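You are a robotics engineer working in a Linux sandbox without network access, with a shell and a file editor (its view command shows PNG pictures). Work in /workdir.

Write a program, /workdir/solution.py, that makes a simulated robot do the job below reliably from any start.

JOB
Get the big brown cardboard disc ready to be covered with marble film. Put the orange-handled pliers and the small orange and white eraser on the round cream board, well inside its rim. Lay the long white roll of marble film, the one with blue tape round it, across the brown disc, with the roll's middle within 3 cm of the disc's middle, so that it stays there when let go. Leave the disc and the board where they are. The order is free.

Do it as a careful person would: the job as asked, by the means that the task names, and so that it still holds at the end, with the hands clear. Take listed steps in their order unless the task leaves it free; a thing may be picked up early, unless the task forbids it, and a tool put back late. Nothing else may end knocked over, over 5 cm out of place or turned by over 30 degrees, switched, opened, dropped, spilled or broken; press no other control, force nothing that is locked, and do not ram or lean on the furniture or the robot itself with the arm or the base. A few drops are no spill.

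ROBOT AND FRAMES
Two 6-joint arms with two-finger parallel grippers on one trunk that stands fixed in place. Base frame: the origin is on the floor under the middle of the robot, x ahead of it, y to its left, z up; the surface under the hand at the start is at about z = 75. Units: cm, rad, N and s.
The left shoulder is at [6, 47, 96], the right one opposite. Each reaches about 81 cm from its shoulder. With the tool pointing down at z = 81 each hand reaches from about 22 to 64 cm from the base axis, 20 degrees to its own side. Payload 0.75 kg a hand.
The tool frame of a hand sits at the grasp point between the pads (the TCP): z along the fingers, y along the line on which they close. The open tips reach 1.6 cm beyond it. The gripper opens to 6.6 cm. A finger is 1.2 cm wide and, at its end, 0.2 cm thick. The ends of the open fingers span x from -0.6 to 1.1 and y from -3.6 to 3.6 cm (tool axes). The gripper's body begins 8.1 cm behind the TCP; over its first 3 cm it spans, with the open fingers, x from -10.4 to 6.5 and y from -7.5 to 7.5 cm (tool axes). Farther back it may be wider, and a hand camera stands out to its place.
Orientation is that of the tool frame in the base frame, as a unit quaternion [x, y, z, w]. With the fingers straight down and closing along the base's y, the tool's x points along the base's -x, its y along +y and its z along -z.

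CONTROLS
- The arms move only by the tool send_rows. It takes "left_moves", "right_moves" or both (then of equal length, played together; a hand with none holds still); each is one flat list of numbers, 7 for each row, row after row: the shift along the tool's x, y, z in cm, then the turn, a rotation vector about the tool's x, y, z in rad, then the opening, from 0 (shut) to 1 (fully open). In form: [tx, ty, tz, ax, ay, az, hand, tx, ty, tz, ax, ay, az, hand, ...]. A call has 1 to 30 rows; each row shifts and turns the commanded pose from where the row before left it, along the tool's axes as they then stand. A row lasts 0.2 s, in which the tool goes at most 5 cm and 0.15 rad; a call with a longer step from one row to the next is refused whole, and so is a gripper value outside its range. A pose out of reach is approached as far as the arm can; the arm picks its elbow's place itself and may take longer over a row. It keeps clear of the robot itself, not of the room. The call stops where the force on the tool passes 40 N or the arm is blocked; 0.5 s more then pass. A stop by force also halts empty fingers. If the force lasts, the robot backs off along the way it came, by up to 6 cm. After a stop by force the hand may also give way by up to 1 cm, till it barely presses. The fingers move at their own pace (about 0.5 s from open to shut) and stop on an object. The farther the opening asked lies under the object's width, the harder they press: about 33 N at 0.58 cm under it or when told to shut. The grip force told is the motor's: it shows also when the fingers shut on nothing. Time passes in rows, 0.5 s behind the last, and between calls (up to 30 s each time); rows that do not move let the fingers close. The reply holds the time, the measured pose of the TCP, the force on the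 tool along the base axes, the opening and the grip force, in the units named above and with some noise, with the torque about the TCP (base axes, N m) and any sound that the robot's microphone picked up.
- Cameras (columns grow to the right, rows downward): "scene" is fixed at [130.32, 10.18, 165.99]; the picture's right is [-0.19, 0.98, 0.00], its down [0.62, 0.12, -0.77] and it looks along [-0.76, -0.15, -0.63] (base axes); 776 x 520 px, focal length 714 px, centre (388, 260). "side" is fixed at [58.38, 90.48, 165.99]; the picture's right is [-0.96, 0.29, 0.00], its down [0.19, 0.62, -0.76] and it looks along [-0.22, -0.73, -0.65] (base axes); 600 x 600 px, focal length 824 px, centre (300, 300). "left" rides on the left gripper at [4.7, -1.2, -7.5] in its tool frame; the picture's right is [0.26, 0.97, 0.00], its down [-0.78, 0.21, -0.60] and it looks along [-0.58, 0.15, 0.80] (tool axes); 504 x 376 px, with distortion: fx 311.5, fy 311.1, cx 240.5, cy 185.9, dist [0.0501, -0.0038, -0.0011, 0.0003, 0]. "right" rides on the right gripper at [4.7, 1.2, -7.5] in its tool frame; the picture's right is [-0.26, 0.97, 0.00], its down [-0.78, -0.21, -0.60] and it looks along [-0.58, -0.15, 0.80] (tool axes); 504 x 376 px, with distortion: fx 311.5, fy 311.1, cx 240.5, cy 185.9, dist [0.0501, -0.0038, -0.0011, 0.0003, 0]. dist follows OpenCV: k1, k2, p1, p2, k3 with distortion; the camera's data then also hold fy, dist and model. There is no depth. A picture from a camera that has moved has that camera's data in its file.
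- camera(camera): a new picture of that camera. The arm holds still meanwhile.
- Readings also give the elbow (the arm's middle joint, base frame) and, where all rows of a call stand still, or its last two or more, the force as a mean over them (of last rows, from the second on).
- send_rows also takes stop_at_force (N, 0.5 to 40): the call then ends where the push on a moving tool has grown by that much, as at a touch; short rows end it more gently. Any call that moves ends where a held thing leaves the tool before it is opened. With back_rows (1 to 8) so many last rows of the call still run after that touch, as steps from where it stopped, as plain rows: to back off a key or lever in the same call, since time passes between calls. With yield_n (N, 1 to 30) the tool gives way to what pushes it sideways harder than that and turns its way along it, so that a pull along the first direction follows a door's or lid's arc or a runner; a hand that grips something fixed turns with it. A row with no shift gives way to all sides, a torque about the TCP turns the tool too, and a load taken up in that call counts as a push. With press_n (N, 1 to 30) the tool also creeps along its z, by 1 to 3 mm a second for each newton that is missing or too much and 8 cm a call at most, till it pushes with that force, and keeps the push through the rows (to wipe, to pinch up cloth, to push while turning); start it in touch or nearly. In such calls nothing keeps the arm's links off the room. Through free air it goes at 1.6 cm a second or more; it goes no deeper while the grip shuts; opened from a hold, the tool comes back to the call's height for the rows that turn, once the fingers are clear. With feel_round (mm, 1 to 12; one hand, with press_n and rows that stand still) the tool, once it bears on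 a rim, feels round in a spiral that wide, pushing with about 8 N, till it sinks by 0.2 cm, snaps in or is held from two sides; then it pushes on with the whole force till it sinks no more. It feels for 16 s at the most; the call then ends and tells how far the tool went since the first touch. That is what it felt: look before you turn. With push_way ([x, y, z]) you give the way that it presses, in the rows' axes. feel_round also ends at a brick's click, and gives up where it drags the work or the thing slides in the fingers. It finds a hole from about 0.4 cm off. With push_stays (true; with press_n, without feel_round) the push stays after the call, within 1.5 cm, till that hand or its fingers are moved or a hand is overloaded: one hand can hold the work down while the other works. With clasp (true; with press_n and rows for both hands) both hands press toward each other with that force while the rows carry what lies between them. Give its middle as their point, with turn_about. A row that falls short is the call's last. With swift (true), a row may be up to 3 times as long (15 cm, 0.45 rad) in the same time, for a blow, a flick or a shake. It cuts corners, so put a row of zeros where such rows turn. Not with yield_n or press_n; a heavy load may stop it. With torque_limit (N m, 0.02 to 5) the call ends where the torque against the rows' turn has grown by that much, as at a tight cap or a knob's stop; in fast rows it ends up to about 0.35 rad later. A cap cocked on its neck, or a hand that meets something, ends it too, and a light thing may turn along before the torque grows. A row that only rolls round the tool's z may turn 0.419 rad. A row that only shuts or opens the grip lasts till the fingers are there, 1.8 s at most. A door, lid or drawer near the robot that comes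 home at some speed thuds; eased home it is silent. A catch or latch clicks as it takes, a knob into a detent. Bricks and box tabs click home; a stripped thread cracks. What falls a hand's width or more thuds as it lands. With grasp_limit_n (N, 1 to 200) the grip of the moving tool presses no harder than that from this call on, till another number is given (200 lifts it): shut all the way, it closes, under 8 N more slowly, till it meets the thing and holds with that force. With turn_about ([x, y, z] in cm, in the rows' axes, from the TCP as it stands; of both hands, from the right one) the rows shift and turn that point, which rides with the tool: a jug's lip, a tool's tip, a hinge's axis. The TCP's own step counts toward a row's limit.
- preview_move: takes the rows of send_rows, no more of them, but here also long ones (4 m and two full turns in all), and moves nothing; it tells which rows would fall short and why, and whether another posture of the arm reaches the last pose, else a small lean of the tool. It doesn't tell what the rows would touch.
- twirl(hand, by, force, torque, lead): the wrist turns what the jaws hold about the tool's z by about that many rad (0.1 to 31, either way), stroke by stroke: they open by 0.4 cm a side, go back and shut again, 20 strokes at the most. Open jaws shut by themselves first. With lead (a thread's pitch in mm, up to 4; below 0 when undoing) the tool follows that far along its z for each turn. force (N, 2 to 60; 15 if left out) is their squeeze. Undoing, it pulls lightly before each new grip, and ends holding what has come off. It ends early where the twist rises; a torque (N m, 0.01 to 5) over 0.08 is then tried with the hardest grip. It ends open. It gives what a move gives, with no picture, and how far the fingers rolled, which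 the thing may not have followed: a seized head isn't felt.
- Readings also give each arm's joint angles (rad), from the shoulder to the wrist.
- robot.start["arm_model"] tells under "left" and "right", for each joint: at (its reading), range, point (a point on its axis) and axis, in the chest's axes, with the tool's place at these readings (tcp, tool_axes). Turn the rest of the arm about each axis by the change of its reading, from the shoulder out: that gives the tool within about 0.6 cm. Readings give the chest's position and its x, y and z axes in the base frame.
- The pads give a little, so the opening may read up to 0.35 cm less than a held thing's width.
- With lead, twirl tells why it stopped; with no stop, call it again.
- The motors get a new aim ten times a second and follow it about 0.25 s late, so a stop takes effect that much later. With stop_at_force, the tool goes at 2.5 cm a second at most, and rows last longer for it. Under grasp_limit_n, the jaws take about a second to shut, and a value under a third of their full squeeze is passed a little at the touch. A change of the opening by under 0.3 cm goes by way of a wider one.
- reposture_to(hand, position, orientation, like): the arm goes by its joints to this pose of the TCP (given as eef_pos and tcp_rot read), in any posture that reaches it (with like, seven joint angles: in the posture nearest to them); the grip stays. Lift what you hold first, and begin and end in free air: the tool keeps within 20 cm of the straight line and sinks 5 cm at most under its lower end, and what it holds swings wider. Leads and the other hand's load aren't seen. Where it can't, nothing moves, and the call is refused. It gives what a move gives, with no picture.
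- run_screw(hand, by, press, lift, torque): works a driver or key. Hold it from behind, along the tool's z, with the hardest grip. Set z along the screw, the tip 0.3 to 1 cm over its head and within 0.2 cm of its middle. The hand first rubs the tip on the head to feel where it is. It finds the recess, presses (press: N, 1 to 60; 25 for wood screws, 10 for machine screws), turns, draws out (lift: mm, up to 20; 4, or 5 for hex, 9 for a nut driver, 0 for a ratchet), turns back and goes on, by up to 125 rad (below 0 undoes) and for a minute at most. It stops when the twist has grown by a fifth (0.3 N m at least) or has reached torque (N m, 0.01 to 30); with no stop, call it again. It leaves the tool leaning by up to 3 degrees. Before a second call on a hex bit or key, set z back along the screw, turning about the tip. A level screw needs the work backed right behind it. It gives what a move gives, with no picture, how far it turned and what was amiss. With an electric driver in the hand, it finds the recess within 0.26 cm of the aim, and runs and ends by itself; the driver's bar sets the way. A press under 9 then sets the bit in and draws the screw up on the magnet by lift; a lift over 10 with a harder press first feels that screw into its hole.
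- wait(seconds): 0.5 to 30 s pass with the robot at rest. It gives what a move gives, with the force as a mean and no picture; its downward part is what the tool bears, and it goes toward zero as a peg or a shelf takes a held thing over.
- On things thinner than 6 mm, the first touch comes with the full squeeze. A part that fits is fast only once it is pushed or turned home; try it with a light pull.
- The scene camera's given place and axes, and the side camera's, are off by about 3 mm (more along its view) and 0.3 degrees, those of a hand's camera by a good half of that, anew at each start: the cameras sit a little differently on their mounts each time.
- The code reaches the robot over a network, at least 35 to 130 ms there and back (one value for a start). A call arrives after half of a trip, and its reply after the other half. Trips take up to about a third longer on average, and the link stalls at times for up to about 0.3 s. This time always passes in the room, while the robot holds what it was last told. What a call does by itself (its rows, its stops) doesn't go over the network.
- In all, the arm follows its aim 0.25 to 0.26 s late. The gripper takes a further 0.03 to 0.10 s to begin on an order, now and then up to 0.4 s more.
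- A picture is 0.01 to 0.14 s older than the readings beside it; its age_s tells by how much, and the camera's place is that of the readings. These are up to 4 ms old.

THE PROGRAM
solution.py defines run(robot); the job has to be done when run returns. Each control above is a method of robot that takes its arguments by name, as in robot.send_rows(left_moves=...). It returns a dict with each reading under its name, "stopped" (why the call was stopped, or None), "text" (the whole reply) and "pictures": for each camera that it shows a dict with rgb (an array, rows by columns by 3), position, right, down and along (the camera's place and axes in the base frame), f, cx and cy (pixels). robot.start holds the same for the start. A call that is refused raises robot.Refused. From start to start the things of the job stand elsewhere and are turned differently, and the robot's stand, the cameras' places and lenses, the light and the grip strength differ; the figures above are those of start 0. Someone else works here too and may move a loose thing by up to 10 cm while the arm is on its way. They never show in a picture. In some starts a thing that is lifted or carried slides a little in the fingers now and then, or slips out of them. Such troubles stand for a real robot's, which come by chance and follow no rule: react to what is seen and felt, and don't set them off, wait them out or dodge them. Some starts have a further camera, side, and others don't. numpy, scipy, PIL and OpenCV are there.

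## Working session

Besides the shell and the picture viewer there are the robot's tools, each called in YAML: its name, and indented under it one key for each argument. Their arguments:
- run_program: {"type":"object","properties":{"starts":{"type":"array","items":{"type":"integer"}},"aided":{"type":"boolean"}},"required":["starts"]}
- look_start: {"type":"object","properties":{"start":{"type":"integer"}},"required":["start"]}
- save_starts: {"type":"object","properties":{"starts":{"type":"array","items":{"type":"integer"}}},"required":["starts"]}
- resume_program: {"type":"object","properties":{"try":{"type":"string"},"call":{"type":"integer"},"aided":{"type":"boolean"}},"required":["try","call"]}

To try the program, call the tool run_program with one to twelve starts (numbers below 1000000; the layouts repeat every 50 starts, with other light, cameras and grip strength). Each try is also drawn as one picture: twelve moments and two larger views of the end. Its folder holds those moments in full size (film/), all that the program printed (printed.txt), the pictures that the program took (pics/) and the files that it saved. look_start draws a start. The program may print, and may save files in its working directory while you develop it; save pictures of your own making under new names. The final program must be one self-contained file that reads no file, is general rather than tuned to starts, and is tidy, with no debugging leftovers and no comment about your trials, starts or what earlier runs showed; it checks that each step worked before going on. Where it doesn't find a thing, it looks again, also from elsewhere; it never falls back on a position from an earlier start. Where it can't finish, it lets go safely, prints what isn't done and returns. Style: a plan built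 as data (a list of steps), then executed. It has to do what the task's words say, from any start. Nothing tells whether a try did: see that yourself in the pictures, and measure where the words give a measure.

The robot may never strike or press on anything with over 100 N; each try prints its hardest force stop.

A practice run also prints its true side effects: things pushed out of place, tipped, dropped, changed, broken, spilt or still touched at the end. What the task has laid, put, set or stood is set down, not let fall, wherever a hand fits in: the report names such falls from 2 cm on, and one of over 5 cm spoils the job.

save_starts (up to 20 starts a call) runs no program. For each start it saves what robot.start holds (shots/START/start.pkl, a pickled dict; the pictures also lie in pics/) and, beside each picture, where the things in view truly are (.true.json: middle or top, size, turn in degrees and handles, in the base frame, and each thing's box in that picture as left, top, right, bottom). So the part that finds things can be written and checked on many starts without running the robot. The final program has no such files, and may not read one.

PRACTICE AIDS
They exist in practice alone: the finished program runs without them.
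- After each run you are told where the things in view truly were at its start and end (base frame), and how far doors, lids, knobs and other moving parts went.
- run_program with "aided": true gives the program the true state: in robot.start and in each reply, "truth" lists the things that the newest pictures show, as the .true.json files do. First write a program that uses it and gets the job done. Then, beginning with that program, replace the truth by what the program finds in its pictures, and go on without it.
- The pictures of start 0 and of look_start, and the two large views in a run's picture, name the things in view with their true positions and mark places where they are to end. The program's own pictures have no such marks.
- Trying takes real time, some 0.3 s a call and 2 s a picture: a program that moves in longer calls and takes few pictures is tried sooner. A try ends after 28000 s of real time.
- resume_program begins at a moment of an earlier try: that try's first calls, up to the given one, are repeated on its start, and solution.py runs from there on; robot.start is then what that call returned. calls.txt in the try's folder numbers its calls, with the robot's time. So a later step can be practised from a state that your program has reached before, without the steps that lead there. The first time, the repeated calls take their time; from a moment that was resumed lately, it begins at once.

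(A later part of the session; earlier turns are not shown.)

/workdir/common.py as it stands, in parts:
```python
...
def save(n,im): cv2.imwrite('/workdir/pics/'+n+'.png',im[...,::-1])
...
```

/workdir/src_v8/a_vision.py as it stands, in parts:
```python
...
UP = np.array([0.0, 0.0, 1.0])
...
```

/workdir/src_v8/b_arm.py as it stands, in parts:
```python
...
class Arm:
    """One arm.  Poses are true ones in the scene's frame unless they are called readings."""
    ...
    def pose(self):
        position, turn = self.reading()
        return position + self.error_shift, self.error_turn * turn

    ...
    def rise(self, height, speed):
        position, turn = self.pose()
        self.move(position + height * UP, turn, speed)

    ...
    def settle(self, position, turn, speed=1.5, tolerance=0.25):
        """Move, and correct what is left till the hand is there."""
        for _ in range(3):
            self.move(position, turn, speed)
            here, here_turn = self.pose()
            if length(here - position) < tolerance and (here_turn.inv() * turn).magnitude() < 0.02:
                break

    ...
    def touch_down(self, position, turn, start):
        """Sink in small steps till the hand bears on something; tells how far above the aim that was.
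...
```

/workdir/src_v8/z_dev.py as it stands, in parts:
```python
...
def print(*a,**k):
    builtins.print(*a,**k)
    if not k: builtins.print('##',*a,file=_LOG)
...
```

View /workdir/runs/037_start147/film.png

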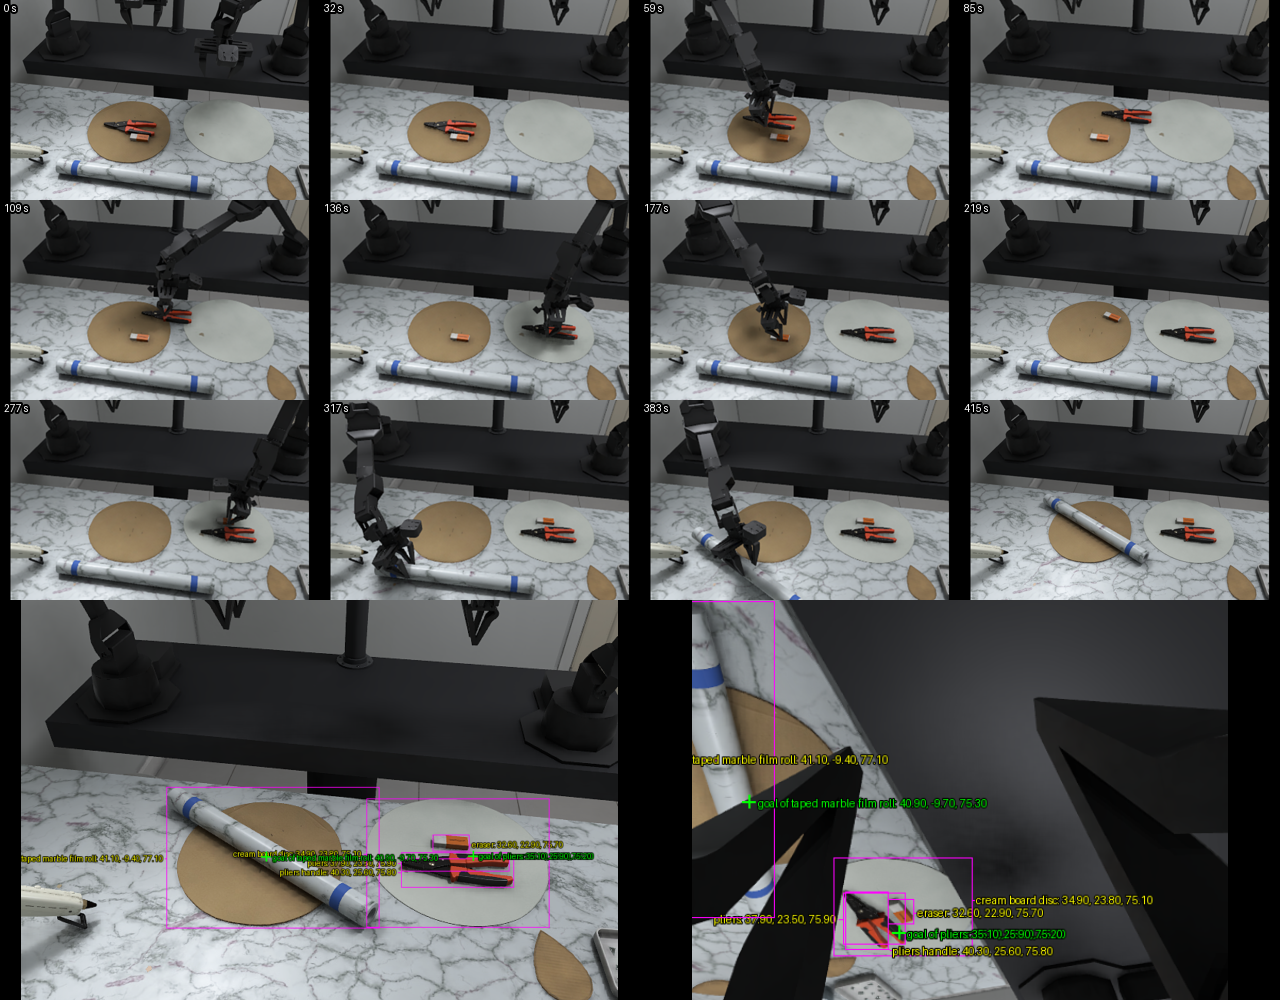

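```bash
cd /workdir && ls runs/037_start147 runs/037_start147/film; tail -60 runs/037_start147/log.txt | cut -c1-170; grep -c SHORT runs/037_*/log.txt
```

```text
runs/037_start147:
calls.txt
film
film.png
hazard1.png
hazard3.png
log.txt
over0.png
pics
printed.txt
solution.py

runs/037_start147/film:
00_0s.png
01_32s.png
02_59s.png
03_85s.png
04_109s.png
05_136s.png
06_177s.png
07_219s.png
08_277s.png
09_317s.png
10_383s.png
11_415s.png
    T r t332.5 [ 54.85 -23.29  77.94] err [0.2  0.05 0.09] [ 0.1 -0.2  0. ] F [-8.1 -3.6  5.9] gap 4.17
    T r t333.4 [ 54.85 -23.29  77.69] err [0.25 0.09 0.33] [ 0.2 -0.3  0.1] F [-14.2  -4.1   8. ] gap 4.17
    T r t334.1 [ 54.85 -23.29  77.44] err [0.33 0.09 0.58] [ 0.3 -0.4  0.1] F [-15.3  -6.8  10. ] gap 4.17
  touch 0.93
    m r t334.9 [ 55.18 -23.2   78.14] err [ 0.01  0.14 -0.06] [0.3 0.1 0.1] F [ -4.8  -1.3 -10.1] gap 4.17
  gap 5.57 -> 5.61 0.0 F [5.7 1.9 0.2]
    m r t340.3 [ 55.26 -22.94  81.24] err [ 0.12 -0.11  0.1 ] [-0.4 -0.2 -0.2] F [ -2.3  -0.1 -10.1] gap 5.61
    m r t342.1 [ 53.54 -25.97  89.31] err [ 0.   -0.05  0.12] [ 0.3 -0.3 -0.1] F [18.1  5.9 -5.5] gap 5.61
survey pliers (39.4, 22.5) at 92 deg m0.97 | eraser (33.1, 23.1) at 91 deg m1.00 | brown d (41.1, -10.5) at 0 deg m0.88 | cream b (35.5, 22.9) at 0 deg m0.90 | film ro (6
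plan right along 0.0 flip 0 lean 29 bank 9 lift 2.7 (61.5, -11.8) at 61 deg (51.3, -11.2) at 61 deg (41.1, -10.5) at 60 deg
## film roll onto the brown disc: right hand, from (61.5, -11.8) at 61 deg to (41.1, -10.5) at 60 deg
  gap 6.6 -> 6.6 0.0 F [-0.4 -3.  -1.4]
  look [ 1.21 -1.61 -0.74] [ 0.02 -0.49 -0.1 ]
    m r t359.7 [ 58.46 -14.85  84.98] err [ 0.09 -0.13 -0.02] [-0.  -0.2 -0.3] F [-18.8 -11.7   1.9] gap 6.6
  NO FIX
  look [ 1.21 -1.61 -0.74] [ 0.02 -0.49 -0.1 ]
  recheck film roll (61.5, -12.0) at 62 deg [-0.01 -0.17] 0.5 m0.77
    m r t362.0 [ 61.55 -11.78  82.75] err [-0.15 -0.   -0.15] [-0.3  0.2  0. ] F [-26.2 -14.9   1. ] gap 6.6
    m r t363.0 [ 61.55 -11.78  81.91] err [ 0.01  0.23 -0.03] [0.  0.3 0.2] F [-25.1 -14.2   4.1] gap 6.6
  recheck film roll (61.4, -12.0) at 62 deg [-0.07 -0.05] -0.4 m0.77
  gap 6.6 -> 6.6 0.0 F [-23.1 -11.9   3.4]
    m r t365.8 [ 61.49 -11.82  79.73] err [0.08 0.04 0.07] [-0.  -0.6  0.1] F [5.6 3.1 5.8] gap 6.6
    m r t366.6 [ 61.49 -11.82  79.13] err [-0.23 -0.11 -0.17] [-0.4  0.4  0. ] F [-19.7 -10.8   4.1] gap 6.6
    T r t367.4 [ 61.49 -11.82  78.88] err [0.07 0.07 0.07] [ 0.3 -0.1 -0.1] F [-11.7  -6.9   4.8] gap 6.6
    T r t368.2 [ 61.49 -11.82  78.63] err [0.1  0.02 0.02] [ 0.3 -0.1 -0.2] F [-16.   -9.4   5.5] gap 6.6
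    T r t369.0 [ 61.49 -11.82  78.38] err [0.13 0.02 0.06] [ 0.3 -0.1 -0.4] F [-19.5 -10.9   6. ] gap 6.6
    T r t369.8 [ 61.49 -11.82  78.13] err [0.16 0.02 0.2 ] [ 0.3 -0.2 -0.4] F [-15.4  -8.5   4.5] gap 6.6
    T r t370.6 [ 61.49 -11.82  77.88] err [0.2  0.02 0.2 ] [ 0.4 -0.3 -0.4] F [-14.   -8.    4.4] gap 6.6
    T r t371.4 [ 61.49 -11.82  77.63] err [0.24 0.06 0.32] [ 0.5 -0.4 -0.4] F [-7.9 -3.7  5.8] gap 6.6
    T r t372.1 [ 61.49 -11.82  77.38] err [ 0.16 -0.    0.11] [ 0.3 -0.1 -0.4] F [-17.9 -10.    5.3] gap 6.6
    T r t372.9 [ 61.49 -11.82  77.13] err [ 0.12 -0.03  0.02] [ 0.2 -0.  -0.5] F [-22.2 -13.4   5.6] gap 6.6
    T r t373.7 [ 61.49 -11.82  76.88] err [ 0.17 -0.    0.18] [ 0.4 -0.2 -0.5] F [-16.5 -10.3   6.6] gap 6.6
    T r t374.5 [ 61.49 -11.82  76.63] err [0.24 0.02 0.44] [ 0.5 -0.4 -0.4] F [-15.8  -9.6   9.7] gap 6.6
  touch -0.16
    m r t375.3 [ 61.73 -11.8   77.46] err [-0.07 -0.05 -0.44] [ 0.2  0.6 -0.1] F [-2.9 -1.6 -8. ] gap 6.6
    m r t376.1 [ 61.73 -11.8   77.46] err [-0.07 -0.11 -0.42] [ 0.1  0.2 -0.1] F [29.9 16.3 -7.4] gap 6.6
    m r t376.9 [ 61.73 -11.8   77.46] err [-0.1  -0.2  -0.35] [-0.5  0.2 -0.2] F [-1.1 -2.3 -8.5] gap 6.6
    m r t377.6 [ 61.73 -11.8   77.46] err [-0.02  0.11  0.18] [-0.1  0.1  0.1] F [11.9  6.4 -7.8] gap 6.6
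  gap 3.45 -> 4.18 27.2 F [17.6 10.4 -2.2]
  gap 3.45 -> 4.18 26.9 F [18.1  9.8 -1.5]
    m r t382.9 [ 61.49 -11.82  80.33] err [-0.31 -0.13 -0.94] [-0.3  0.9 -0. ] F [ 20.6  12.  -11.2] gap 4.18
    m r t384.1 [ 61.49 -11.82  80.33] err [-0.04  0.01 -0.07] [-0.   0.3 -0.1] F [ -1.2  -0.8 -11.6] gap 4.18
  carried err [0.13 0.17 0.35] [15.1 11.9 -9.3] 4.18
    m r t390.9 [ 41.34 -10.11  79.99] err [ 0.02 -0.    0.06] [ 0.  -0.4 -0.1] F [ 12.6  11.5 -11.8] gap 4.18
    m r t391.7 [ 41.34 -10.11  79.49] err [-0.07  0.07  0.32] [ 0.1 -0.1  0.2] F [-11.5  -9.8   2.4] gap 4.18
    T r t392.5 [ 41.34 -10.11  79.24] err [-0.02  0.04 -0.07] [ 0.2 -0.   0.1] F [-9.9 -7.9  5.4] gap 4.18
    T r t393.3 [ 41.34 -10.11  78.99] err [ 0.02  0.03 -0.11] [ 0.2 -0.   0.2] F [-9.6 -9.1  4.6] gap 4.18
    T r t394.1 [ 41.34 -10.11  78.74] err [ 0.04  0.03 -0.07] [ 0.2 -0.   0.2] F [-9.9 -7.3  4.9] gap 4.18
    T r t394.9 [ 41.34 -10.11  78.49] err [0.13 0.09 0.08] [ 0.3 -0.2 -0.1] F [-7.6 -6.4  4.6] gap 4.18
    T r t395.6 [ 41.34 -10.11  78.24] err [0.14 0.09 0.07] [ 0.3 -0.2 -0.1] F [-9.1 -8.7  5.7] gap 4.21
    T r t396.4 [ 41.34 -10.11  77.99] err [0.17 0.13 0.16] [ 0.3 -0.2 -0.1] F [-7.7 -5.9  5.3] gap 4.21
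    T r t397.2 [ 41.34 -10.11  77.74] err [0.24 0.2  0.41] [ 0.6 -0.5  0.1] F [-10.   -9.1  10. ] gap 4.21
  touch 0.76
    m r t398.0 [41.58 -9.91 78.28] err [-0.08  0.03 -0.11] [0.1 0.3 0.1] F [ -2.3  -0.7 -11.5] gap 4.21
  gap 5.61 -> 5.66 0.1 F [-2.4 -1.9 -0.7]
    m r t404.0 [41.49 -9.81 81.27] err [ 0.13 -0.04  0.35] [ 0.3 -0.4 -0.1] F [-2.6 -0.2 -9.9] gap 5.66
    m r t405.8 [ 39.8  -12.85  89.34] err [ 0.17 -0.    0.17] [ 0.  -0.3 -0. ] F [11.9 11.1 -5.1] gap 5.66
survey pliers (39.5, 22.5) at 93 deg m0.97 | eraser (33.1, 23.1) at 91 deg m1.00 | film ro (41.4, -10.3) at 60 deg m0.85 | brown d (41.1, -10.5) at 0 deg m0.90 | cream b 
survey pliers (39.4, 22.5) at 93 deg m0.97 | eraser (33.1, 23.1) at 92 deg m1.00 | film ro (41.4, -10.3) at 60 deg m0.84 | brown d (41.1, -10.5) at 0 deg m0.90 | cream b 
## All steps are done.
runs/037_start143/log.txt:0
runs/037_start144/log.txt:0
runs/037_start146/log.txt:0
runs/037_start147/log.txt:0
runs/037_start149/log.txt:0
runs/037_start153/log.txt:0
runs/037_start158/log.txt:0
runs/037_start160/log.txt:0
runs/037_start164/log.txt:0
runs/037_start172/log.txt:0
```

```bash
cd /workdir && ls runs/037_start147/pics | tail -8; python3 -c "
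from PIL import Image
import glob
a=Image.open('runs/037_start147/film/11_415s.png'); print(a.size)
f=sorted(glob.glob('runs/037_start147/pics/*scene*.png'))[-1]; b=Image.open(f); print(f,b.size)
w,h=b.size
c=b.crop((int(w*.2),int(h*.42),int(w*.7),int(h*.88))).resize((1200,740),Image.LANCZOS); c.save('pics/z147.png')
"; tail -5 runs/037_start147/calls.txt | cut -c1-200
```

```text
285_right.json
285_right.png
286_scene.json
286_scene.png
326_scene.json
326_scene.png
328_scene.json
328_scene.png
(640, 400)
runs/037_start147/pics/328_scene.png (776, 520)
290 405.8 s send_rows
291 408.6 s send_rows
292 408.6 s camera
293 414.8 s wait
294 414.9 s camera
```

View /workdir/pics/z147.png

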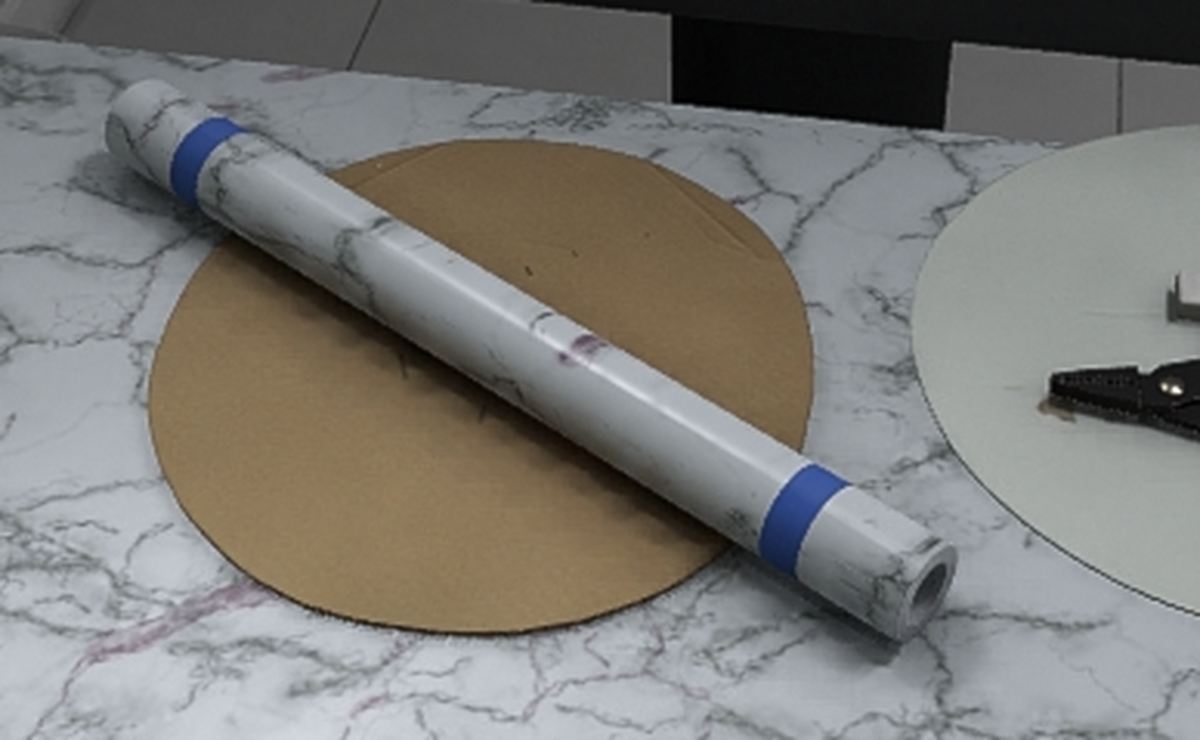

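```bash
cd /workdir && cat src/x_watch.py; sed -n 270,296p runs/037_start147/calls.txt | cut -c1-150
```

```text
def run(robot):
    shots=[]
    for k in range(10):
        r=robot.camera(camera='scene'); shots.append((r['text'][:60],r['pictures']['scene']))
    for t,p in shots:
        print(repr(t),locate(ROLL,View(p),0.2))
270 376.9 s send_rows
271 377.6 s send_rows
272 380.4 s send_rows
273 381.2 s send_rows
274 382.9 s send_rows
275 384.1 s send_rows
276 387.1 s send_rows
277 390.1 s send_rows
278 390.9 s send_rows
279 391.7 s send_rows
280 392.5 s send_rows
281 393.3 s send_rows
282 394.1 s send_rows
283 394.9 s send_rows
284 395.6 s send_rows
285 396.4 s send_rows
286 397.2 s send_rows
287 398.0 s send_rows
288 402.2 s send_rows
289 404.0 s send_rows
290 405.8 s send_rows
291 408.6 s send_rows
292 408.6 s camera
293 414.8 s wait
294 414.9 s camera
```

```bash
cd /workdir && cp solution.py sol_dev_v8.py && cat > solution.py <<'EOF'
def show(tag, r):
    for t in r.get('truth', []):
        s = str(t)
        if 'roll' in s or 'cardboard disc' in s:
            print(tag, r.get('time'), s[:260])
def run(robot):
    show('start', robot.start)
    for k in range(5):
        show('cam', robot.camera(camera='scene'))
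        robot.wait(seconds=3.0)
EOF
```

```text
(no output)
```

resume_program:
  try: "037_start147"
  call: 291
  aided: true

```text
start 147: the program ran to its end; ended at 427 s after 10 calls; force stops 0; side effects: none; picture: runs/038_start147/film.png
truly, at the start (base frame, cm): eraser middle [45.3, -5.5, 75.9], turned -90.0 degrees; cream board top [35.1, 25.9, 75.2], turned -96.0 degrees; pliers middle [40.1, -10.0, 76.0], turned -90.0 degrees; taped marble film roll middle [60.9, -3.8, 77.1], turned -90.0 degrees; brown cardboard disc top [41.0, -10.0, 75.3], turned -90.0 degrees; cream board disc middle [34.8, 23.8, 75.1], turned -96.0 degrees; pliers handle middle [42.5, -7.9, 76.0], turned to -0.0 degrees (shut 0.0, open 22.0); cardboard disc middle [41.0, -10.0, 75.2], turned -90.0 degrees; plain cardboard petal middle [55.3, 37.5, 75.1], turned -76.0 degrees; mirror piece middle [52.0, 45.9, 75.5], turned -1.0 degrees; mirror piece middle [57.2, 45.9, 75.5], turned 29.0 degrees; mirror piece middle [57.1, 48.0, 75.5], turned 82.0 degrees; mirror tray middle [54.0, 51.2, 75.9], turned -87.0 degrees
truly, at the end (base frame, cm): eraser middle [32.6, 22.9, 75.7], turned -88.0 degrees; cream board top [35.1, 25.9, 75.2], turned -96.0 degrees; pliers middle [37.9, 23.5, 75.9], turned -87.0 degrees; taped marble film roll middle [41.1, -9.4, 77.1], turned -120.0 degrees; brown cardboard disc top [40.9, -9.7, 75.3], turned -90.0 degrees; cream board disc middle [34.9, 23.8, 75.1], turned -96.0 degrees; pliers handle middle [40.3, 25.6, 75.8], turned to 0.0 degrees (shut 0.0, open 22.0)
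truly, parts that move: pliers handle turns from 0 (shut) to 22 (open) degrees: -0 at the start, -0 to -0 on the way, 0 at the end; glue gun stand turns from 0 (shut) to 135 (open) degrees: -0 at the start, -0 to -0 on the way, -0 at the end
start 408.6 {'name': 'taped marble film roll', 'centre': [41.1, -9.4, 77.1], 'size': [45.0, 4.2, 4.2], 'yaw': -120.0, 'tilt': 9, 'foot_top_z': [74.7, 79.5]}
start 408.6 {'name': 'brown cardboard disc', 'top': [40.9, -9.7, 75.3], 'size': [19.0, 19.0], 'yaw': -90.0}
cam None {'name': 'taped marble film roll', 'centre': [41.1, -9.4, 77.1], 'size': [45.0, 4.2, 4.2], 'yaw': -120.0, 'tilt': 9, 'foot_top_z': [74.7, 79.5]}
cam None {'name': 'brown cardboard disc', 'top': [40.9, -9.7, 75.3], 'size': [19.0, 19.0], 'yaw': -90.0}
cam None {'name': 'taped marble film roll', 'centre': [41.1, -9.4, 77.1], 'size': [45.0, 4.2, 4.2], 'yaw': -120.0, 'tilt': 9, 'foot_top_z': [74.7, 79.5]}
cam None {'name': 'brown cardboard disc', 'top': [40.9, -9.7, 75.3], 'size': [19.0, 19.0], 'yaw': -90.0}
cam None {'name': 'taped marble film roll', 'centre': [41.1, -9.4, 77.1], 'size': [45.0, 4.2, 4.2], 'yaw': -120.0, 'tilt': 9, 'foot_top_z': [74.7, 79.5]}
cam None {'name': 'brown cardboard disc', 'top': [40.9, -9.7, 75.3], 'size': [19.0, 19.0], 'yaw': -90.0}
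cam None {'name': 'taped marble film roll', 'centre': [41.1, -9.4, 77.1], 'size': [45.0, 4.2, 4.2], 'yaw': -120.0, 'tilt': 9, 'foot_top_z': [74.7, 79.5]}
cam None {'name': 'brown cardboard disc', 'top': [40.9, -9.7, 75.3], 'size': [19.0, 19.0], 'yaw': -90.0}
cam None {'name': 'taped marble film roll', 'centre': [41.1, -9.4, 77.1], 'size': [45.0, 4.2, 4.2], 'yaw': -120.0, 'tilt': 9, 'foot_top_z': [74.7, 79.5]}
cam None {'name': 'brown cardboard disc', 'top': [40.9, -9.7, 75.3], 'size': [19.0, 19.0], 'yaw': -90.0}
```

```bash
cd /workdir && cat > solution.py <<'EOF'
def show(tag, robot, last):
    r = robot.camera(camera='scene')
    for t in r.get('truth', []):
        if 'roll' in t['name'] or 'cardboard disc' in t['name']:
            print(tag, last['right_eef_pos'], last['right_ft_force'], last['right_finger_gap'], {k: v for k, v in t.items() if k not in ('size', 'name')})
def run(robot):
    import numpy as np
    from scipy.spatial.transform import Rotation
    last = robot.start
    show('start', robot, last)
    for k in range(7):
        R = Rotation.from_quat(last['right_tcp_rot'])
        last = robot.send_rows(right_moves=[*map(float, R.inv().apply([0, 0, -0.25])), 0, 0, 0, 3.45 / 6.6])
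        show('down%d' % k, robot, last)
EOF
```

```text
(no output)
```

resume_program:
  try: "037_start147"
  call: 283
  aided: true

```text
start 147: the program ran to its end; ended at 402 s after 15 calls; force stops 0; side effects: film roll is still touched; picture: runs/039_start147/film.png
truly, at the start (base frame, cm): eraser middle [45.3, -5.5, 75.9], turned -90.0 degrees; cream board top [35.1, 25.9, 75.2], turned -96.0 degrees; pliers middle [40.1, -10.0, 76.0], turned -90.0 degrees; taped marble film roll middle [60.9, -3.8, 77.1], turned -90.0 degrees; brown cardboard disc top [41.0, -10.0, 75.3], turned -90.0 degrees; cream board disc middle [34.8, 23.8, 75.1], turned -96.0 degrees; pliers handle middle [42.5, -7.9, 76.0], turned to -0.0 degrees (shut 0.0, open 22.0); cardboard disc middle [41.0, -10.0, 75.2], turned -90.0 degrees; plain cardboard petal middle [55.3, 37.5, 75.1], turned -76.0 degrees; mirror piece middle [52.0, 45.9, 75.5], turned -1.0 degrees; mirror piece middle [57.2, 45.9, 75.5], turned 29.0 degrees; mirror piece middle [57.1, 48.0, 75.5], turned 82.0 degrees; mirror tray middle [54.0, 51.2, 75.9], turned -87.0 degrees
truly, at the end (base frame, cm): eraser middle [32.6, 22.9, 75.7], turned -88.0 degrees; cream board top [35.1, 25.9, 75.2], turned -96.0 degrees; pliers middle [37.9, 23.5, 75.9], turned -87.0 degrees; taped marble film roll middle [41.6, -9.1, 77.1], turned -120.0 degrees; brown cardboard disc top [40.9, -9.6, 75.3], turned -90.0 degrees; cardboard disc middle [40.9, -9.6, 75.2], turned -90.0 degrees; glue gun stand middle [59.3, -34.2, 76.6], turned to -0.0 degrees (shut 0.0, open 135.0); cream board disc middle [34.9, 23.8, 75.1], turned -96.0 degrees; pliers handle middle [40.3, 25.6, 75.8], turned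 to 0.0 degrees (shut 0.0, open 22.0); glue gun middle [63.1, -40.4, 77.8], turned 124.0 degrees
truly, parts that move: pliers handle turns from 0 (shut) to 22 (open) degrees: -0 at the start, -0 to -0 on the way, 0 at the end; glue gun stand turns from 0 (shut) to 135 (open) degrees: -0 at the start, -0 to -0 on the way, -0 at the end
e': [41.1, -9.5, 77.3], 'yaw': -120.0, 'tilt': 10, 'foot_top_z': [74.9, 79.8]}
down0 [41.5, -9.52, 78.39] [-7.8, -6.4, 5.9] 4.18 {'top': [40.9, -9.7, 75.3], 'yaw': -90.0}
down0 [41.5, -9.52, 78.39] [-7.8, -6.4, 5.9] 4.18 {'centre': [40.9, -9.7, 75.2], 'yaw': -90.0, 'tilt': 0, 'foot_top_z': [75.0, 75.3]}
down1 [41.49, -9.53, 78.07] [-8.1, -6.6, 6.0] 4.18 {'centre': [41.1, -9.5, 77.1], 'yaw': -120.0, 'tilt': 10, 'foot_top_z': [74.7, 79.5]}
down1 [41.49, -9.53, 78.07] [-8.1, -6.6, 6.0] 4.18 {'top': [40.9, -9.7, 75.3], 'yaw': -90.0}
down1 [41.49, -9.53, 78.07] [-8.1, -6.6, 6.0] 4.18 {'centre': [40.9, -9.7, 75.2], 'yaw': -90.0, 'tilt': 0, 'foot_top_z': [75.0, 75.3]}
down2 [41.61, -9.43, 78.07] [-8.0, -7.5, 9.2] 4.18 {'centre': [41.2, -9.4, 77.1], 'yaw': -120.0, 'tilt': 10, 'foot_top_z': [74.7, 79.5]}
down2 [41.61, -9.43, 78.07] [-8.0, -7.5, 9.2] 4.18 {'top': [40.9, -9.7, 75.3], 'yaw': -90.0}
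down2 [41.61, -9.43, 78.07] [-8.0, -7.5, 9.2] 4.18 {'centre': [40.9, -9.6, 75.2], 'yaw': -90.0, 'tilt': 0, 'foot_top_z': [75.0, 75.4]}
down3 [41.68, -9.36, 78.08] [-9.7, -8.0, 9.9] 4.18 {'centre': [41.3, -9.4, 77.1], 'yaw': -120.0, 'tilt': 10, 'foot_top_z': [74.7, 79.5]}
down3 [41.68, -9.36, 78.08] [-9.7, -8.0, 9.9] 4.18 {'top': [40.9, -9.7, 75.3], 'yaw': -90.0}
down3 [41.68, -9.36, 78.08] [-9.7, -8.0, 9.9] 4.18 {'centre': [40.9, -9.6, 75.2], 'yaw': -90.0, 'tilt': 0, 'foot_top_z': [75.0, 75.3]}
down4 [41.8, -9.25, 78.06] [-6.0, -5.7, 10.3] 4.18 {'centre': [41.4, -9.3, 77.1], 'yaw': -120.0, 'tilt': 10, 'foot_top_z': [74.7, 79.5]}
down4 [41.8, -9.25, 78.06] [-6.0, -5.7, 10.3] 4.18 {'top': [40.9, -9.6, 75.3], 'yaw': -90.0}
down4 [41.8, -9.25, 78.06] [-6.0, -5.7, 10.3] 4.18 {'centre': [40.9, -9.6, 75.2], 'yaw': -90.0, 'tilt': 0, 'foot_top_z': [75.0, 75.4]}
down5 [41.89, -9.18, 78.06] [-7.1, -6.3, 13.9] 4.18 {'centre': [41.5, -9.2, 77.1], 'yaw': -120.0, 'tilt': 10, 'foot_top_z': [74.7, 79.5]}
down5 [41.89, -9.18, 78.06] [-7.1, -6.3, 13.9] 4.18 {'top': [40.9, -9.6, 75.3], 'yaw': -90.0}
down5 [41.89, -9.18, 78.06] [-7.1, -6.3, 13.9] 4.18 {'centre': [40.9, -9.6, 75.2], 'yaw': -90.0, 'tilt': 0, 'foot_top_z': [75.0, 75.4]}
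down6 [41.96, -9.13, 78.05] [-8.5, -8.0, 13.7] 4.18 {'centre': [41.6, -9.1, 77.1], 'yaw': -120.0, 'tilt': 9, 'foot_top_z': [74.7, 79.5]}
down6 [41.96, -9.13, 78.05] [-8.5, -8.0, 13.7] 4.18 {'top': [40.9, -9.6, 75.3], 'yaw': -90.0}
down6 [41.96, -9.13, 78.05] [-8.5, -8.0, 13.7] 4.18 {'centre': [40.9, -9.6, 75.2], 'yaw': -90.0, 'tilt': 0, 'foot_top_z': [75.0, 75.3]}
```

```bash
cd /workdir && head -5 runs/039_start147/printed.txt | cut -c1-220; cat > solution.py <<'EOF'
import numpy as np
from scipy.spatial.transform import Rotation
def run(robot):
    st = {'last': robot.start}
    def go(shift, yaw=0.0, n=1):
        R = Rotation.from_quat(st['last']['right_tcp_rot']); rows = []
        for k in range(n):
            ax = R.inv().apply([0, 0, yaw / n])
            rows += [*map(float, R.inv().apply(np.array(shift) / n)), *map(float, ax), 3.45 / 6.6]
            R = R * Rotation.from_rotvec(ax)
        st['last'] = robot.send_rows(right_moves=rows)
    def show(tag):
        r = robot.camera(camera='scene')
        t = [t for t in r['truth'] if 'roll' in t['name']][0]
        print(tag, st['last']['right_eef_pos'][2], st['last']['right_ft_force'][2], t['centre'], t['yaw'], t['tilt'])
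    go([0, 0, -1.2], 0, 4); show('first')
    for shift, yaw in (((0, 0), 0.0), ((0, 0), 0.04), ((0, 0), 0.06), ((0, 0), 0.1), ((0, 0), 0.15), ((0, 0), -0.45), ((-1.0, 0), 0.1), ((-1.5, 0), 0.0)):
        go([0, 0, 3.0], 0, 4)
        go([*shift, 0], yaw, 5)
        go([0, 0, -3.0], 0, 8)
        show(str((shift, yaw)))
EOF
```

```text
start [41.44, -9.53, 78.51] [-8.2, -6.9, 5.4] 4.18 {'centre': [41.1, -9.5, 77.5], 'yaw': -120.0, 'tilt': 10, 'foot_top_z': [75.0, 80.1]}
start [41.44, -9.53, 78.51] [-8.2, -6.9, 5.4] 4.18 {'top': [40.9, -9.7, 75.3], 'yaw': -90.0}
start [41.44, -9.53, 78.51] [-8.2, -6.9, 5.4] 4.18 {'centre': [40.9, -9.7, 75.2], 'yaw': -90.0, 'tilt': 0, 'foot_top_z': [75.0, 75.3]}
down0 [41.5, -9.52, 78.39] [-7.8, -6.4, 5.9] 4.18 {'centre': [41.1, -9.5, 77.3], 'yaw': -120.0, 'tilt': 10, 'foot_top_z': [74.9, 79.8]}
down0 [41.5, -9.52, 78.39] [-7.8, -6.4, 5.9] 4.18 {'top': [40.9, -9.7, 75.3], 'yaw': -90.0}
```

resume_program:
  try: "037_start147"
  call: 283
  aided: true

```text
start 147: the program ran to its end; ended at 439 s after 34 calls; force stops 0; side effects: film roll is still touched; picture: runs/040_start147/film.png
truly, at the start (base frame, cm): eraser middle [45.3, -5.5, 75.9], turned -90.0 degrees; cream board top [35.1, 25.9, 75.2], turned -96.0 degrees; pliers middle [40.1, -10.0, 76.0], turned -90.0 degrees; taped marble film roll middle [60.9, -3.8, 77.1], turned -90.0 degrees; brown cardboard disc top [41.0, -10.0, 75.3], turned -90.0 degrees; cream board disc middle [34.8, 23.8, 75.1], turned -96.0 degrees; pliers handle middle [42.5, -7.9, 76.0], turned to -0.0 degrees (shut 0.0, open 22.0); cardboard disc middle [41.0, -10.0, 75.2], turned -90.0 degrees; plain cardboard petal middle [55.3, 37.5, 75.1], turned -76.0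 degrees; mirror piece middle [52.0, 45.9, 75.5], turned -1.0 degrees; mirror piece middle [57.2, 45.9, 75.5], turned 29.0 degrees; mirror piece middle [57.1, 48.0, 75.5], turned 82.0 degrees; mirror tray middle [54.0, 51.2, 75.9], turned -87.0 degrees
truly, at the end (base frame, cm): eraser middle [32.6, 22.9, 75.7], turned -88.0 degrees; cream board top [35.1, 25.9, 75.2], turned -96.0 degrees; pliers middle [37.9, 23.5, 75.9], turned -87.0 degrees; taped marble film roll middle [40.1, -8.3, 77.4], turned -120.0 degrees; brown cardboard disc top [41.0, -9.2, 75.3], turned -110.0 degrees; cardboard disc middle [41.0, -9.1, 75.2], turned -110.0 degrees; cream board disc middle [34.9, 23.8, 75.1], turned -96.0 degrees; glue gun stand middle [59.3, -34.2, 76.6], turned to -0.0 degrees (shut 0.0, open 135.0); pliers handle middle [40.3, 25.6, 75.8], turned to 0.0 degrees (shut 0.0, open 22.0); glue gun middle [63.1, -40.4, 77.8], turned 124.0 degrees
truly, parts that move: pliers handle turns from 0 (shut) to 22 (open) degrees: -0 at the start, -0 to -0 on the way, 0 at the end; glue gun stand turns from 0 (shut) to 135 (open) degrees: -0 at the start, -0 to -0 on the way, -0 at the end
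first 78.09 13.3 [41.3, -9.3, 77.1] -120.0 10
((0, 0), 0.0) 78.05 8.6 [41.5, -9.2, 77.1] -120.0 9
((0, 0), 0.04) 78.05 12.6 [41.5, -9.1, 77.1] -118.0 9
((0, 0), 0.06) 78.07 12.8 [41.7, -8.9, 77.1] -114.0 7
((0, 0), 0.1) 78.08 13.3 [41.8, -8.9, 77.1] -109.0 6
((0, 0), 0.15) 78.43 16.1 [42.2, -8.8, 77.4] -100.0 5
((0, 0), -0.45) 78.18 14.6 [42.1, -8.4, 77.4] -126.0 4
((-1.0, 0), 0.1) 78.18 13.7 [41.3, -8.4, 77.4] -120.0 1
((-1.5, 0), 0.0) 78.19 14.2 [40.1, -8.3, 77.4] -120.0 1
```

```bash
cd /workdir && cp sol_dev_v8.py solution.py && cat > t_sunk.py <<'EOF'
import glob, numpy as np, cv2, re, os
from PIL import Image
ref=np.array(Image.open('runs/037_start147/film.png').convert('RGB')).astype(int)
def yellow(a): return ((a[...,0]>150)&(a[...,1]>150)&(a[...,2]<110)).astype(np.float32)
y=yellow(ref)
# label text of the left large view
t=y[853:865,18:75]
crops=[]
for f in sorted(glob.glob('runs/0[0-3]*_start*/film.png')):
    a=np.array(Image.open(f).convert('RGB'))
    yy=yellow(a.astype(int))[600:]
    s=cv2.matchTemplate(yy[:, :640],y[853:865,45:98],cv2.TM_CCOEFF_NORMED)
    i,j=np.unravel_index(s.argmax(),s.shape)
    c=np.zeros((14,230,3),np.uint8); p=a[600+i-1:600+i+13,max(j,0):j+135]; c[:p.shape[0],95:95+p.shape[1]]=p
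    cv2.putText(c,f.split('/')[1].replace('start',''),(2,11),cv2.FONT_HERSHEY_PLAIN,0.9,(255,255,255),1)
    crops.append(c)
print(len(crops))
while len(crops)%4: crops.append(crops[0]*0)
n=len(crops)//4
im=np.hstack([np.vstack(crops[k*n:(k+1)*n]) for k in range(4)])
Image.fromarray(im).resize((im.shape[1]*2,im.shape[0]*2),Image.LANCZOS).save('pics/sunk.png')
EOF
python3 t_sunk.py
```

```text
161
```

View /workdir/pics/sunk.png

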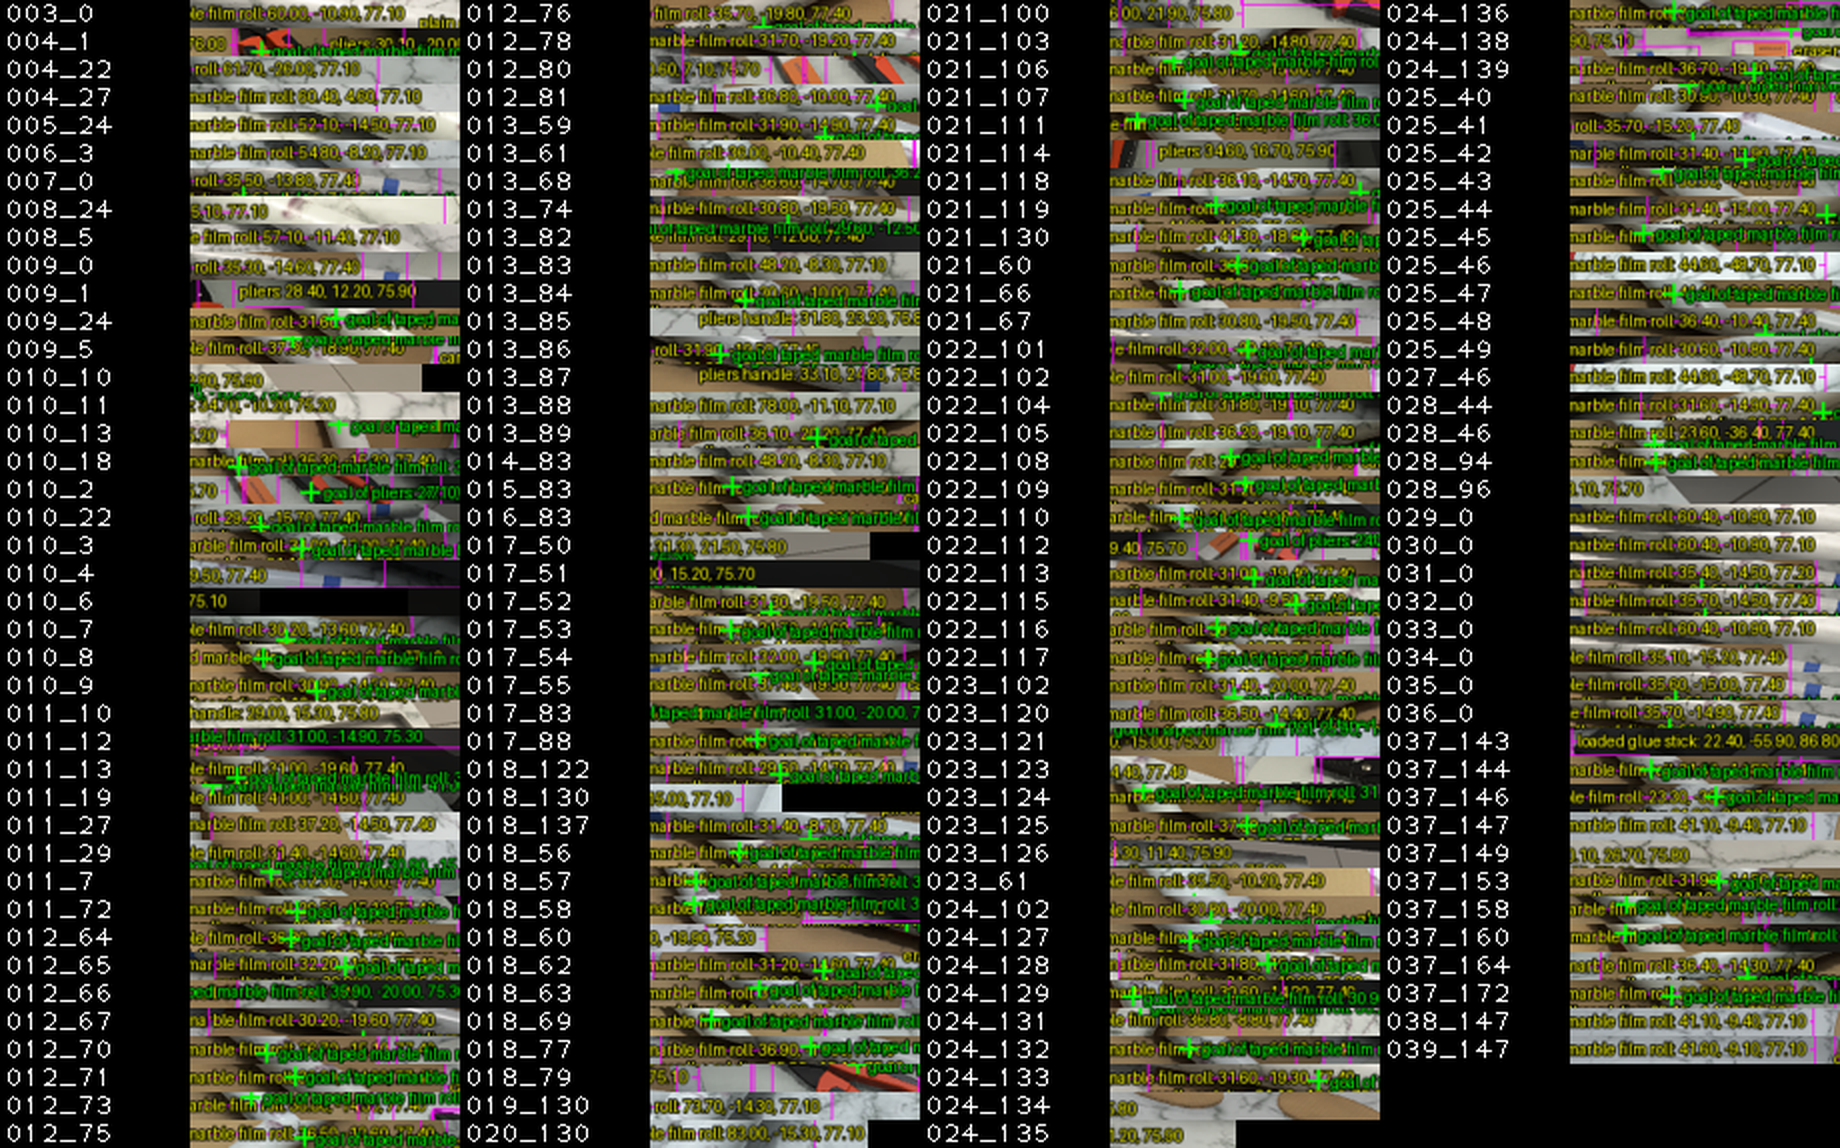

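```bash
cd /workdir && cat src/a_vision.py src/b_arm.py > solution.py && grep '^_MODEL' src/z_dev.py >> solution.py && cat >> solution.py <<'EOF'
def run(robot):
    st=robot.start; st.setdefault('arm_model',_MODEL)
    st['pictures']={c:robot.camera(camera=c)['pictures'][c] for c in ('scene','right')}
    arm=Arm(robot,'right'); arm.opening=3.45/6.6
    p0,R0=arm.pose(); c0=np.array([41.1,-9.5,77.5]); axis=np.array([np.cos(np.radians(60)),np.sin(np.radians(60)),0]); side=np.cross(UP,axis)
    def test(along,across,yaw,bank):
        Q=Rotation.from_rotvec(np.radians(yaw)*UP)*Rotation.from_rotvec(np.radians(bank)*axis)
        p=c0+Q.apply(p0-c0)+along*axis+across*side; R=Q*R0
        arm.rise(2.5,0.8); arm.settle(p+2.0*UP,R,0.8); arm.touch_down(p-0.1*UP,R,0.9)
        tr=robot.camera(camera='scene')['truth']
        t=[t for t in tr if 'roll' in t['name']][0]; d=[t for t in tr if t['name']=='brown cardboard disc'][0]
        print((along,across,yaw,bank),t['centre'],t['yaw'],t['tilt'],'disc',d['top'],d['yaw'],'SUNK' if t['centre'][2]<77.3 else '')
    for a in [(0,0,0,0),(0,0,0,5),(0,0,0,-5),(0,0,0,10),(0,0,0,-10),(0,0,0,0),(0,0,4,0),(0,0,-4,0),(0,0,10,0),(0,0,20,0),(0,0,30,0),(0,0,-15,0),(0,0,0,0),
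              (0,0.6,0,0),(0,-0.6,0,0),(0,1.2,0,0),(0,-1.2,0,0),(1,0,0,0),(-1,0,0,0),(0,0,0,0)]:
        test(*a)
EOF
```

```text
(no output)
```

resume_program:
  try: "037_start147"
  call: 283
  aided: true

```text
start 147: the program ran to its end; ended at 582 s after 215 calls; force stops 0; side effects: film roll is still touched; picture: runs/041_start147/film.png
truly, at the start (base frame, cm): eraser middle [45.3, -5.5, 75.9], turned -90.0 degrees; cream board top [35.1, 25.9, 75.2], turned -96.0 degrees; pliers middle [40.1, -10.0, 76.0], turned -90.0 degrees; taped marble film roll middle [60.9, -3.8, 77.1], turned -90.0 degrees; brown cardboard disc top [41.0, -10.0, 75.3], turned -90.0 degrees; cream board disc middle [34.8, 23.8, 75.1], turned -96.0 degrees; pliers handle middle [42.5, -7.9, 76.0], turned to -0.0 degrees (shut 0.0, open 22.0); cardboard disc middle [41.0, -10.0, 75.2], turned -90.0 degrees; plain cardboard petal middle [55.3, 37.5, 75.1], turned -76.0 degrees; mirror piece middle [52.0, 45.9, 75.5], turned -1.0 degrees; mirror piece middle [57.2, 45.9, 75.5], turned 29.0 degrees; mirror piece middle [57.1, 48.0, 75.5], turned 82.0 degrees; mirror tray middle [54.0, 51.2, 75.9], turned -87.0 degrees
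truly, at the end (base frame, cm): eraser middle [32.6, 22.9, 75.7], turned -88.0 degrees; cream board top [35.2, 25.9, 75.2], turned -96.0 degrees; pliers middle [38.0, 23.5, 75.9], turned -87.0 degrees; taped marble film roll middle [41.2, -9.2, 77.4], turned -119.0 degrees; brown cardboard disc top [41.0, -9.6, 75.3], turned -90.0 degrees; cardboard disc middle [41.0, -9.6, 75.2], turned -90.0 degrees; glue gun stand middle [59.3, -34.2, 76.6], turned to -0.0 degrees (shut 0.0, open 135.0); cream board disc middle [34.9, 23.8, 75.1], turned -96.0 degrees; pliers handle middle [40.3, 25.6, 75.8], turned to 0.0 degrees (shut 0.0, open 22.0); glue gun middle [63.1, -40.4, 77.8], turned 124.0 degrees
truly, parts that move: pliers handle turns from 0 (shut) to 22 (open) degrees: -0 at the start, -0 to -0 on the way, 0 at the end; glue gun stand turns from 0 (shut) to 135 (open) degrees: -0 at the start, -0 to -0 on the way, -0 at the end
(0, 0, 0, 0) [41.1, -9.4, 77.1] -120.0 10 disc [40.9, -9.7, 75.3] -90.0 SUNK
(0, 0, 0, 5) [41.2, -9.5, 77.1] -120.0 14 disc [40.9, -9.7, 75.3] -90.0 SUNK
(0, 0, 0, -5) [41.0, -9.0, 77.4] -120.0 5 disc [40.9, -9.7, 75.3] -90.0 
(0, 0, 0, 10) [41.4, -9.5, 77.4] -120.0 19 disc [40.9, -9.7, 75.3] -90.0 
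(0, 0, 0, -10) [40.8, -9.0, 77.4] -119.0 0 disc [40.9, -9.7, 75.3] -90.0 
(0, 0, 0, 0) [41.5, -9.3, 77.1] -120.0 9 disc [40.9, -9.7, 75.3] -90.0 SUNK
(0, 0, 4, 0) [41.5, -9.4, 77.1] -116.0 8 disc [40.9, -9.6, 75.3] -90.0 SUNK
(0, 0, -4, 0) [41.2, -9.2, 77.1] -124.0 9 disc [41.0, -9.6, 75.3] -90.0 SUNK
(0, 0, 10, 0) [41.1, -9.6, 77.1] -110.0 8 disc [41.0, -9.6, 75.3] -90.0 SUNK
(0, 0, 20, 0) [41.4, -9.6, 77.2] -100.0 7 disc [41.0, -9.6, 75.4] -90.0 SUNK
(0, 0, 30, 0) [41.7, -9.4, 77.4] -90.0 4 disc [41.0, -9.6, 75.3] -90.0 
(0, 0, -15, 0) [41.1, -9.0, 77.4] -135.0 4 disc [41.0, -9.6, 75.3] -90.0 
(0, 0, 0, 0) [41.3, -9.5, 77.4] -120.0 2 disc [41.0, -9.6, 75.3] -90.0 
(0, 0.6, 0, 0) [40.4, -9.3, 77.4] -120.0 2 disc [41.0, -9.6, 75.3] -90.0 
(0, -0.6, 0, 0) [41.9, -9.7, 77.4] -120.0 1 disc [41.0, -9.6, 75.3] -90.0 
(0, 1.2, 0, 0) [39.9, -8.9, 77.4] -120.0 1 disc [41.0, -9.6, 75.3] -90.0 
(0, -1.2, 0, 0) [42.1, -10.3, 77.4] -120.0 1 disc [41.0, -9.6, 75.3] -90.0 
(1, 0, 0, 0) [41.7, -8.3, 77.4] -120.0 1 disc [41.0, -9.6, 75.3] -90.0 
(-1, 0, 0, 0) [40.6, -10.5, 77.4] -120.0 1 disc [41.0, -9.6, 75.3] -90.0 
(0, 0, 0, 0) [41.2, -9.2, 77.4] -119.0 1 disc [41.0, -9.6, 75.3] -90.0
```

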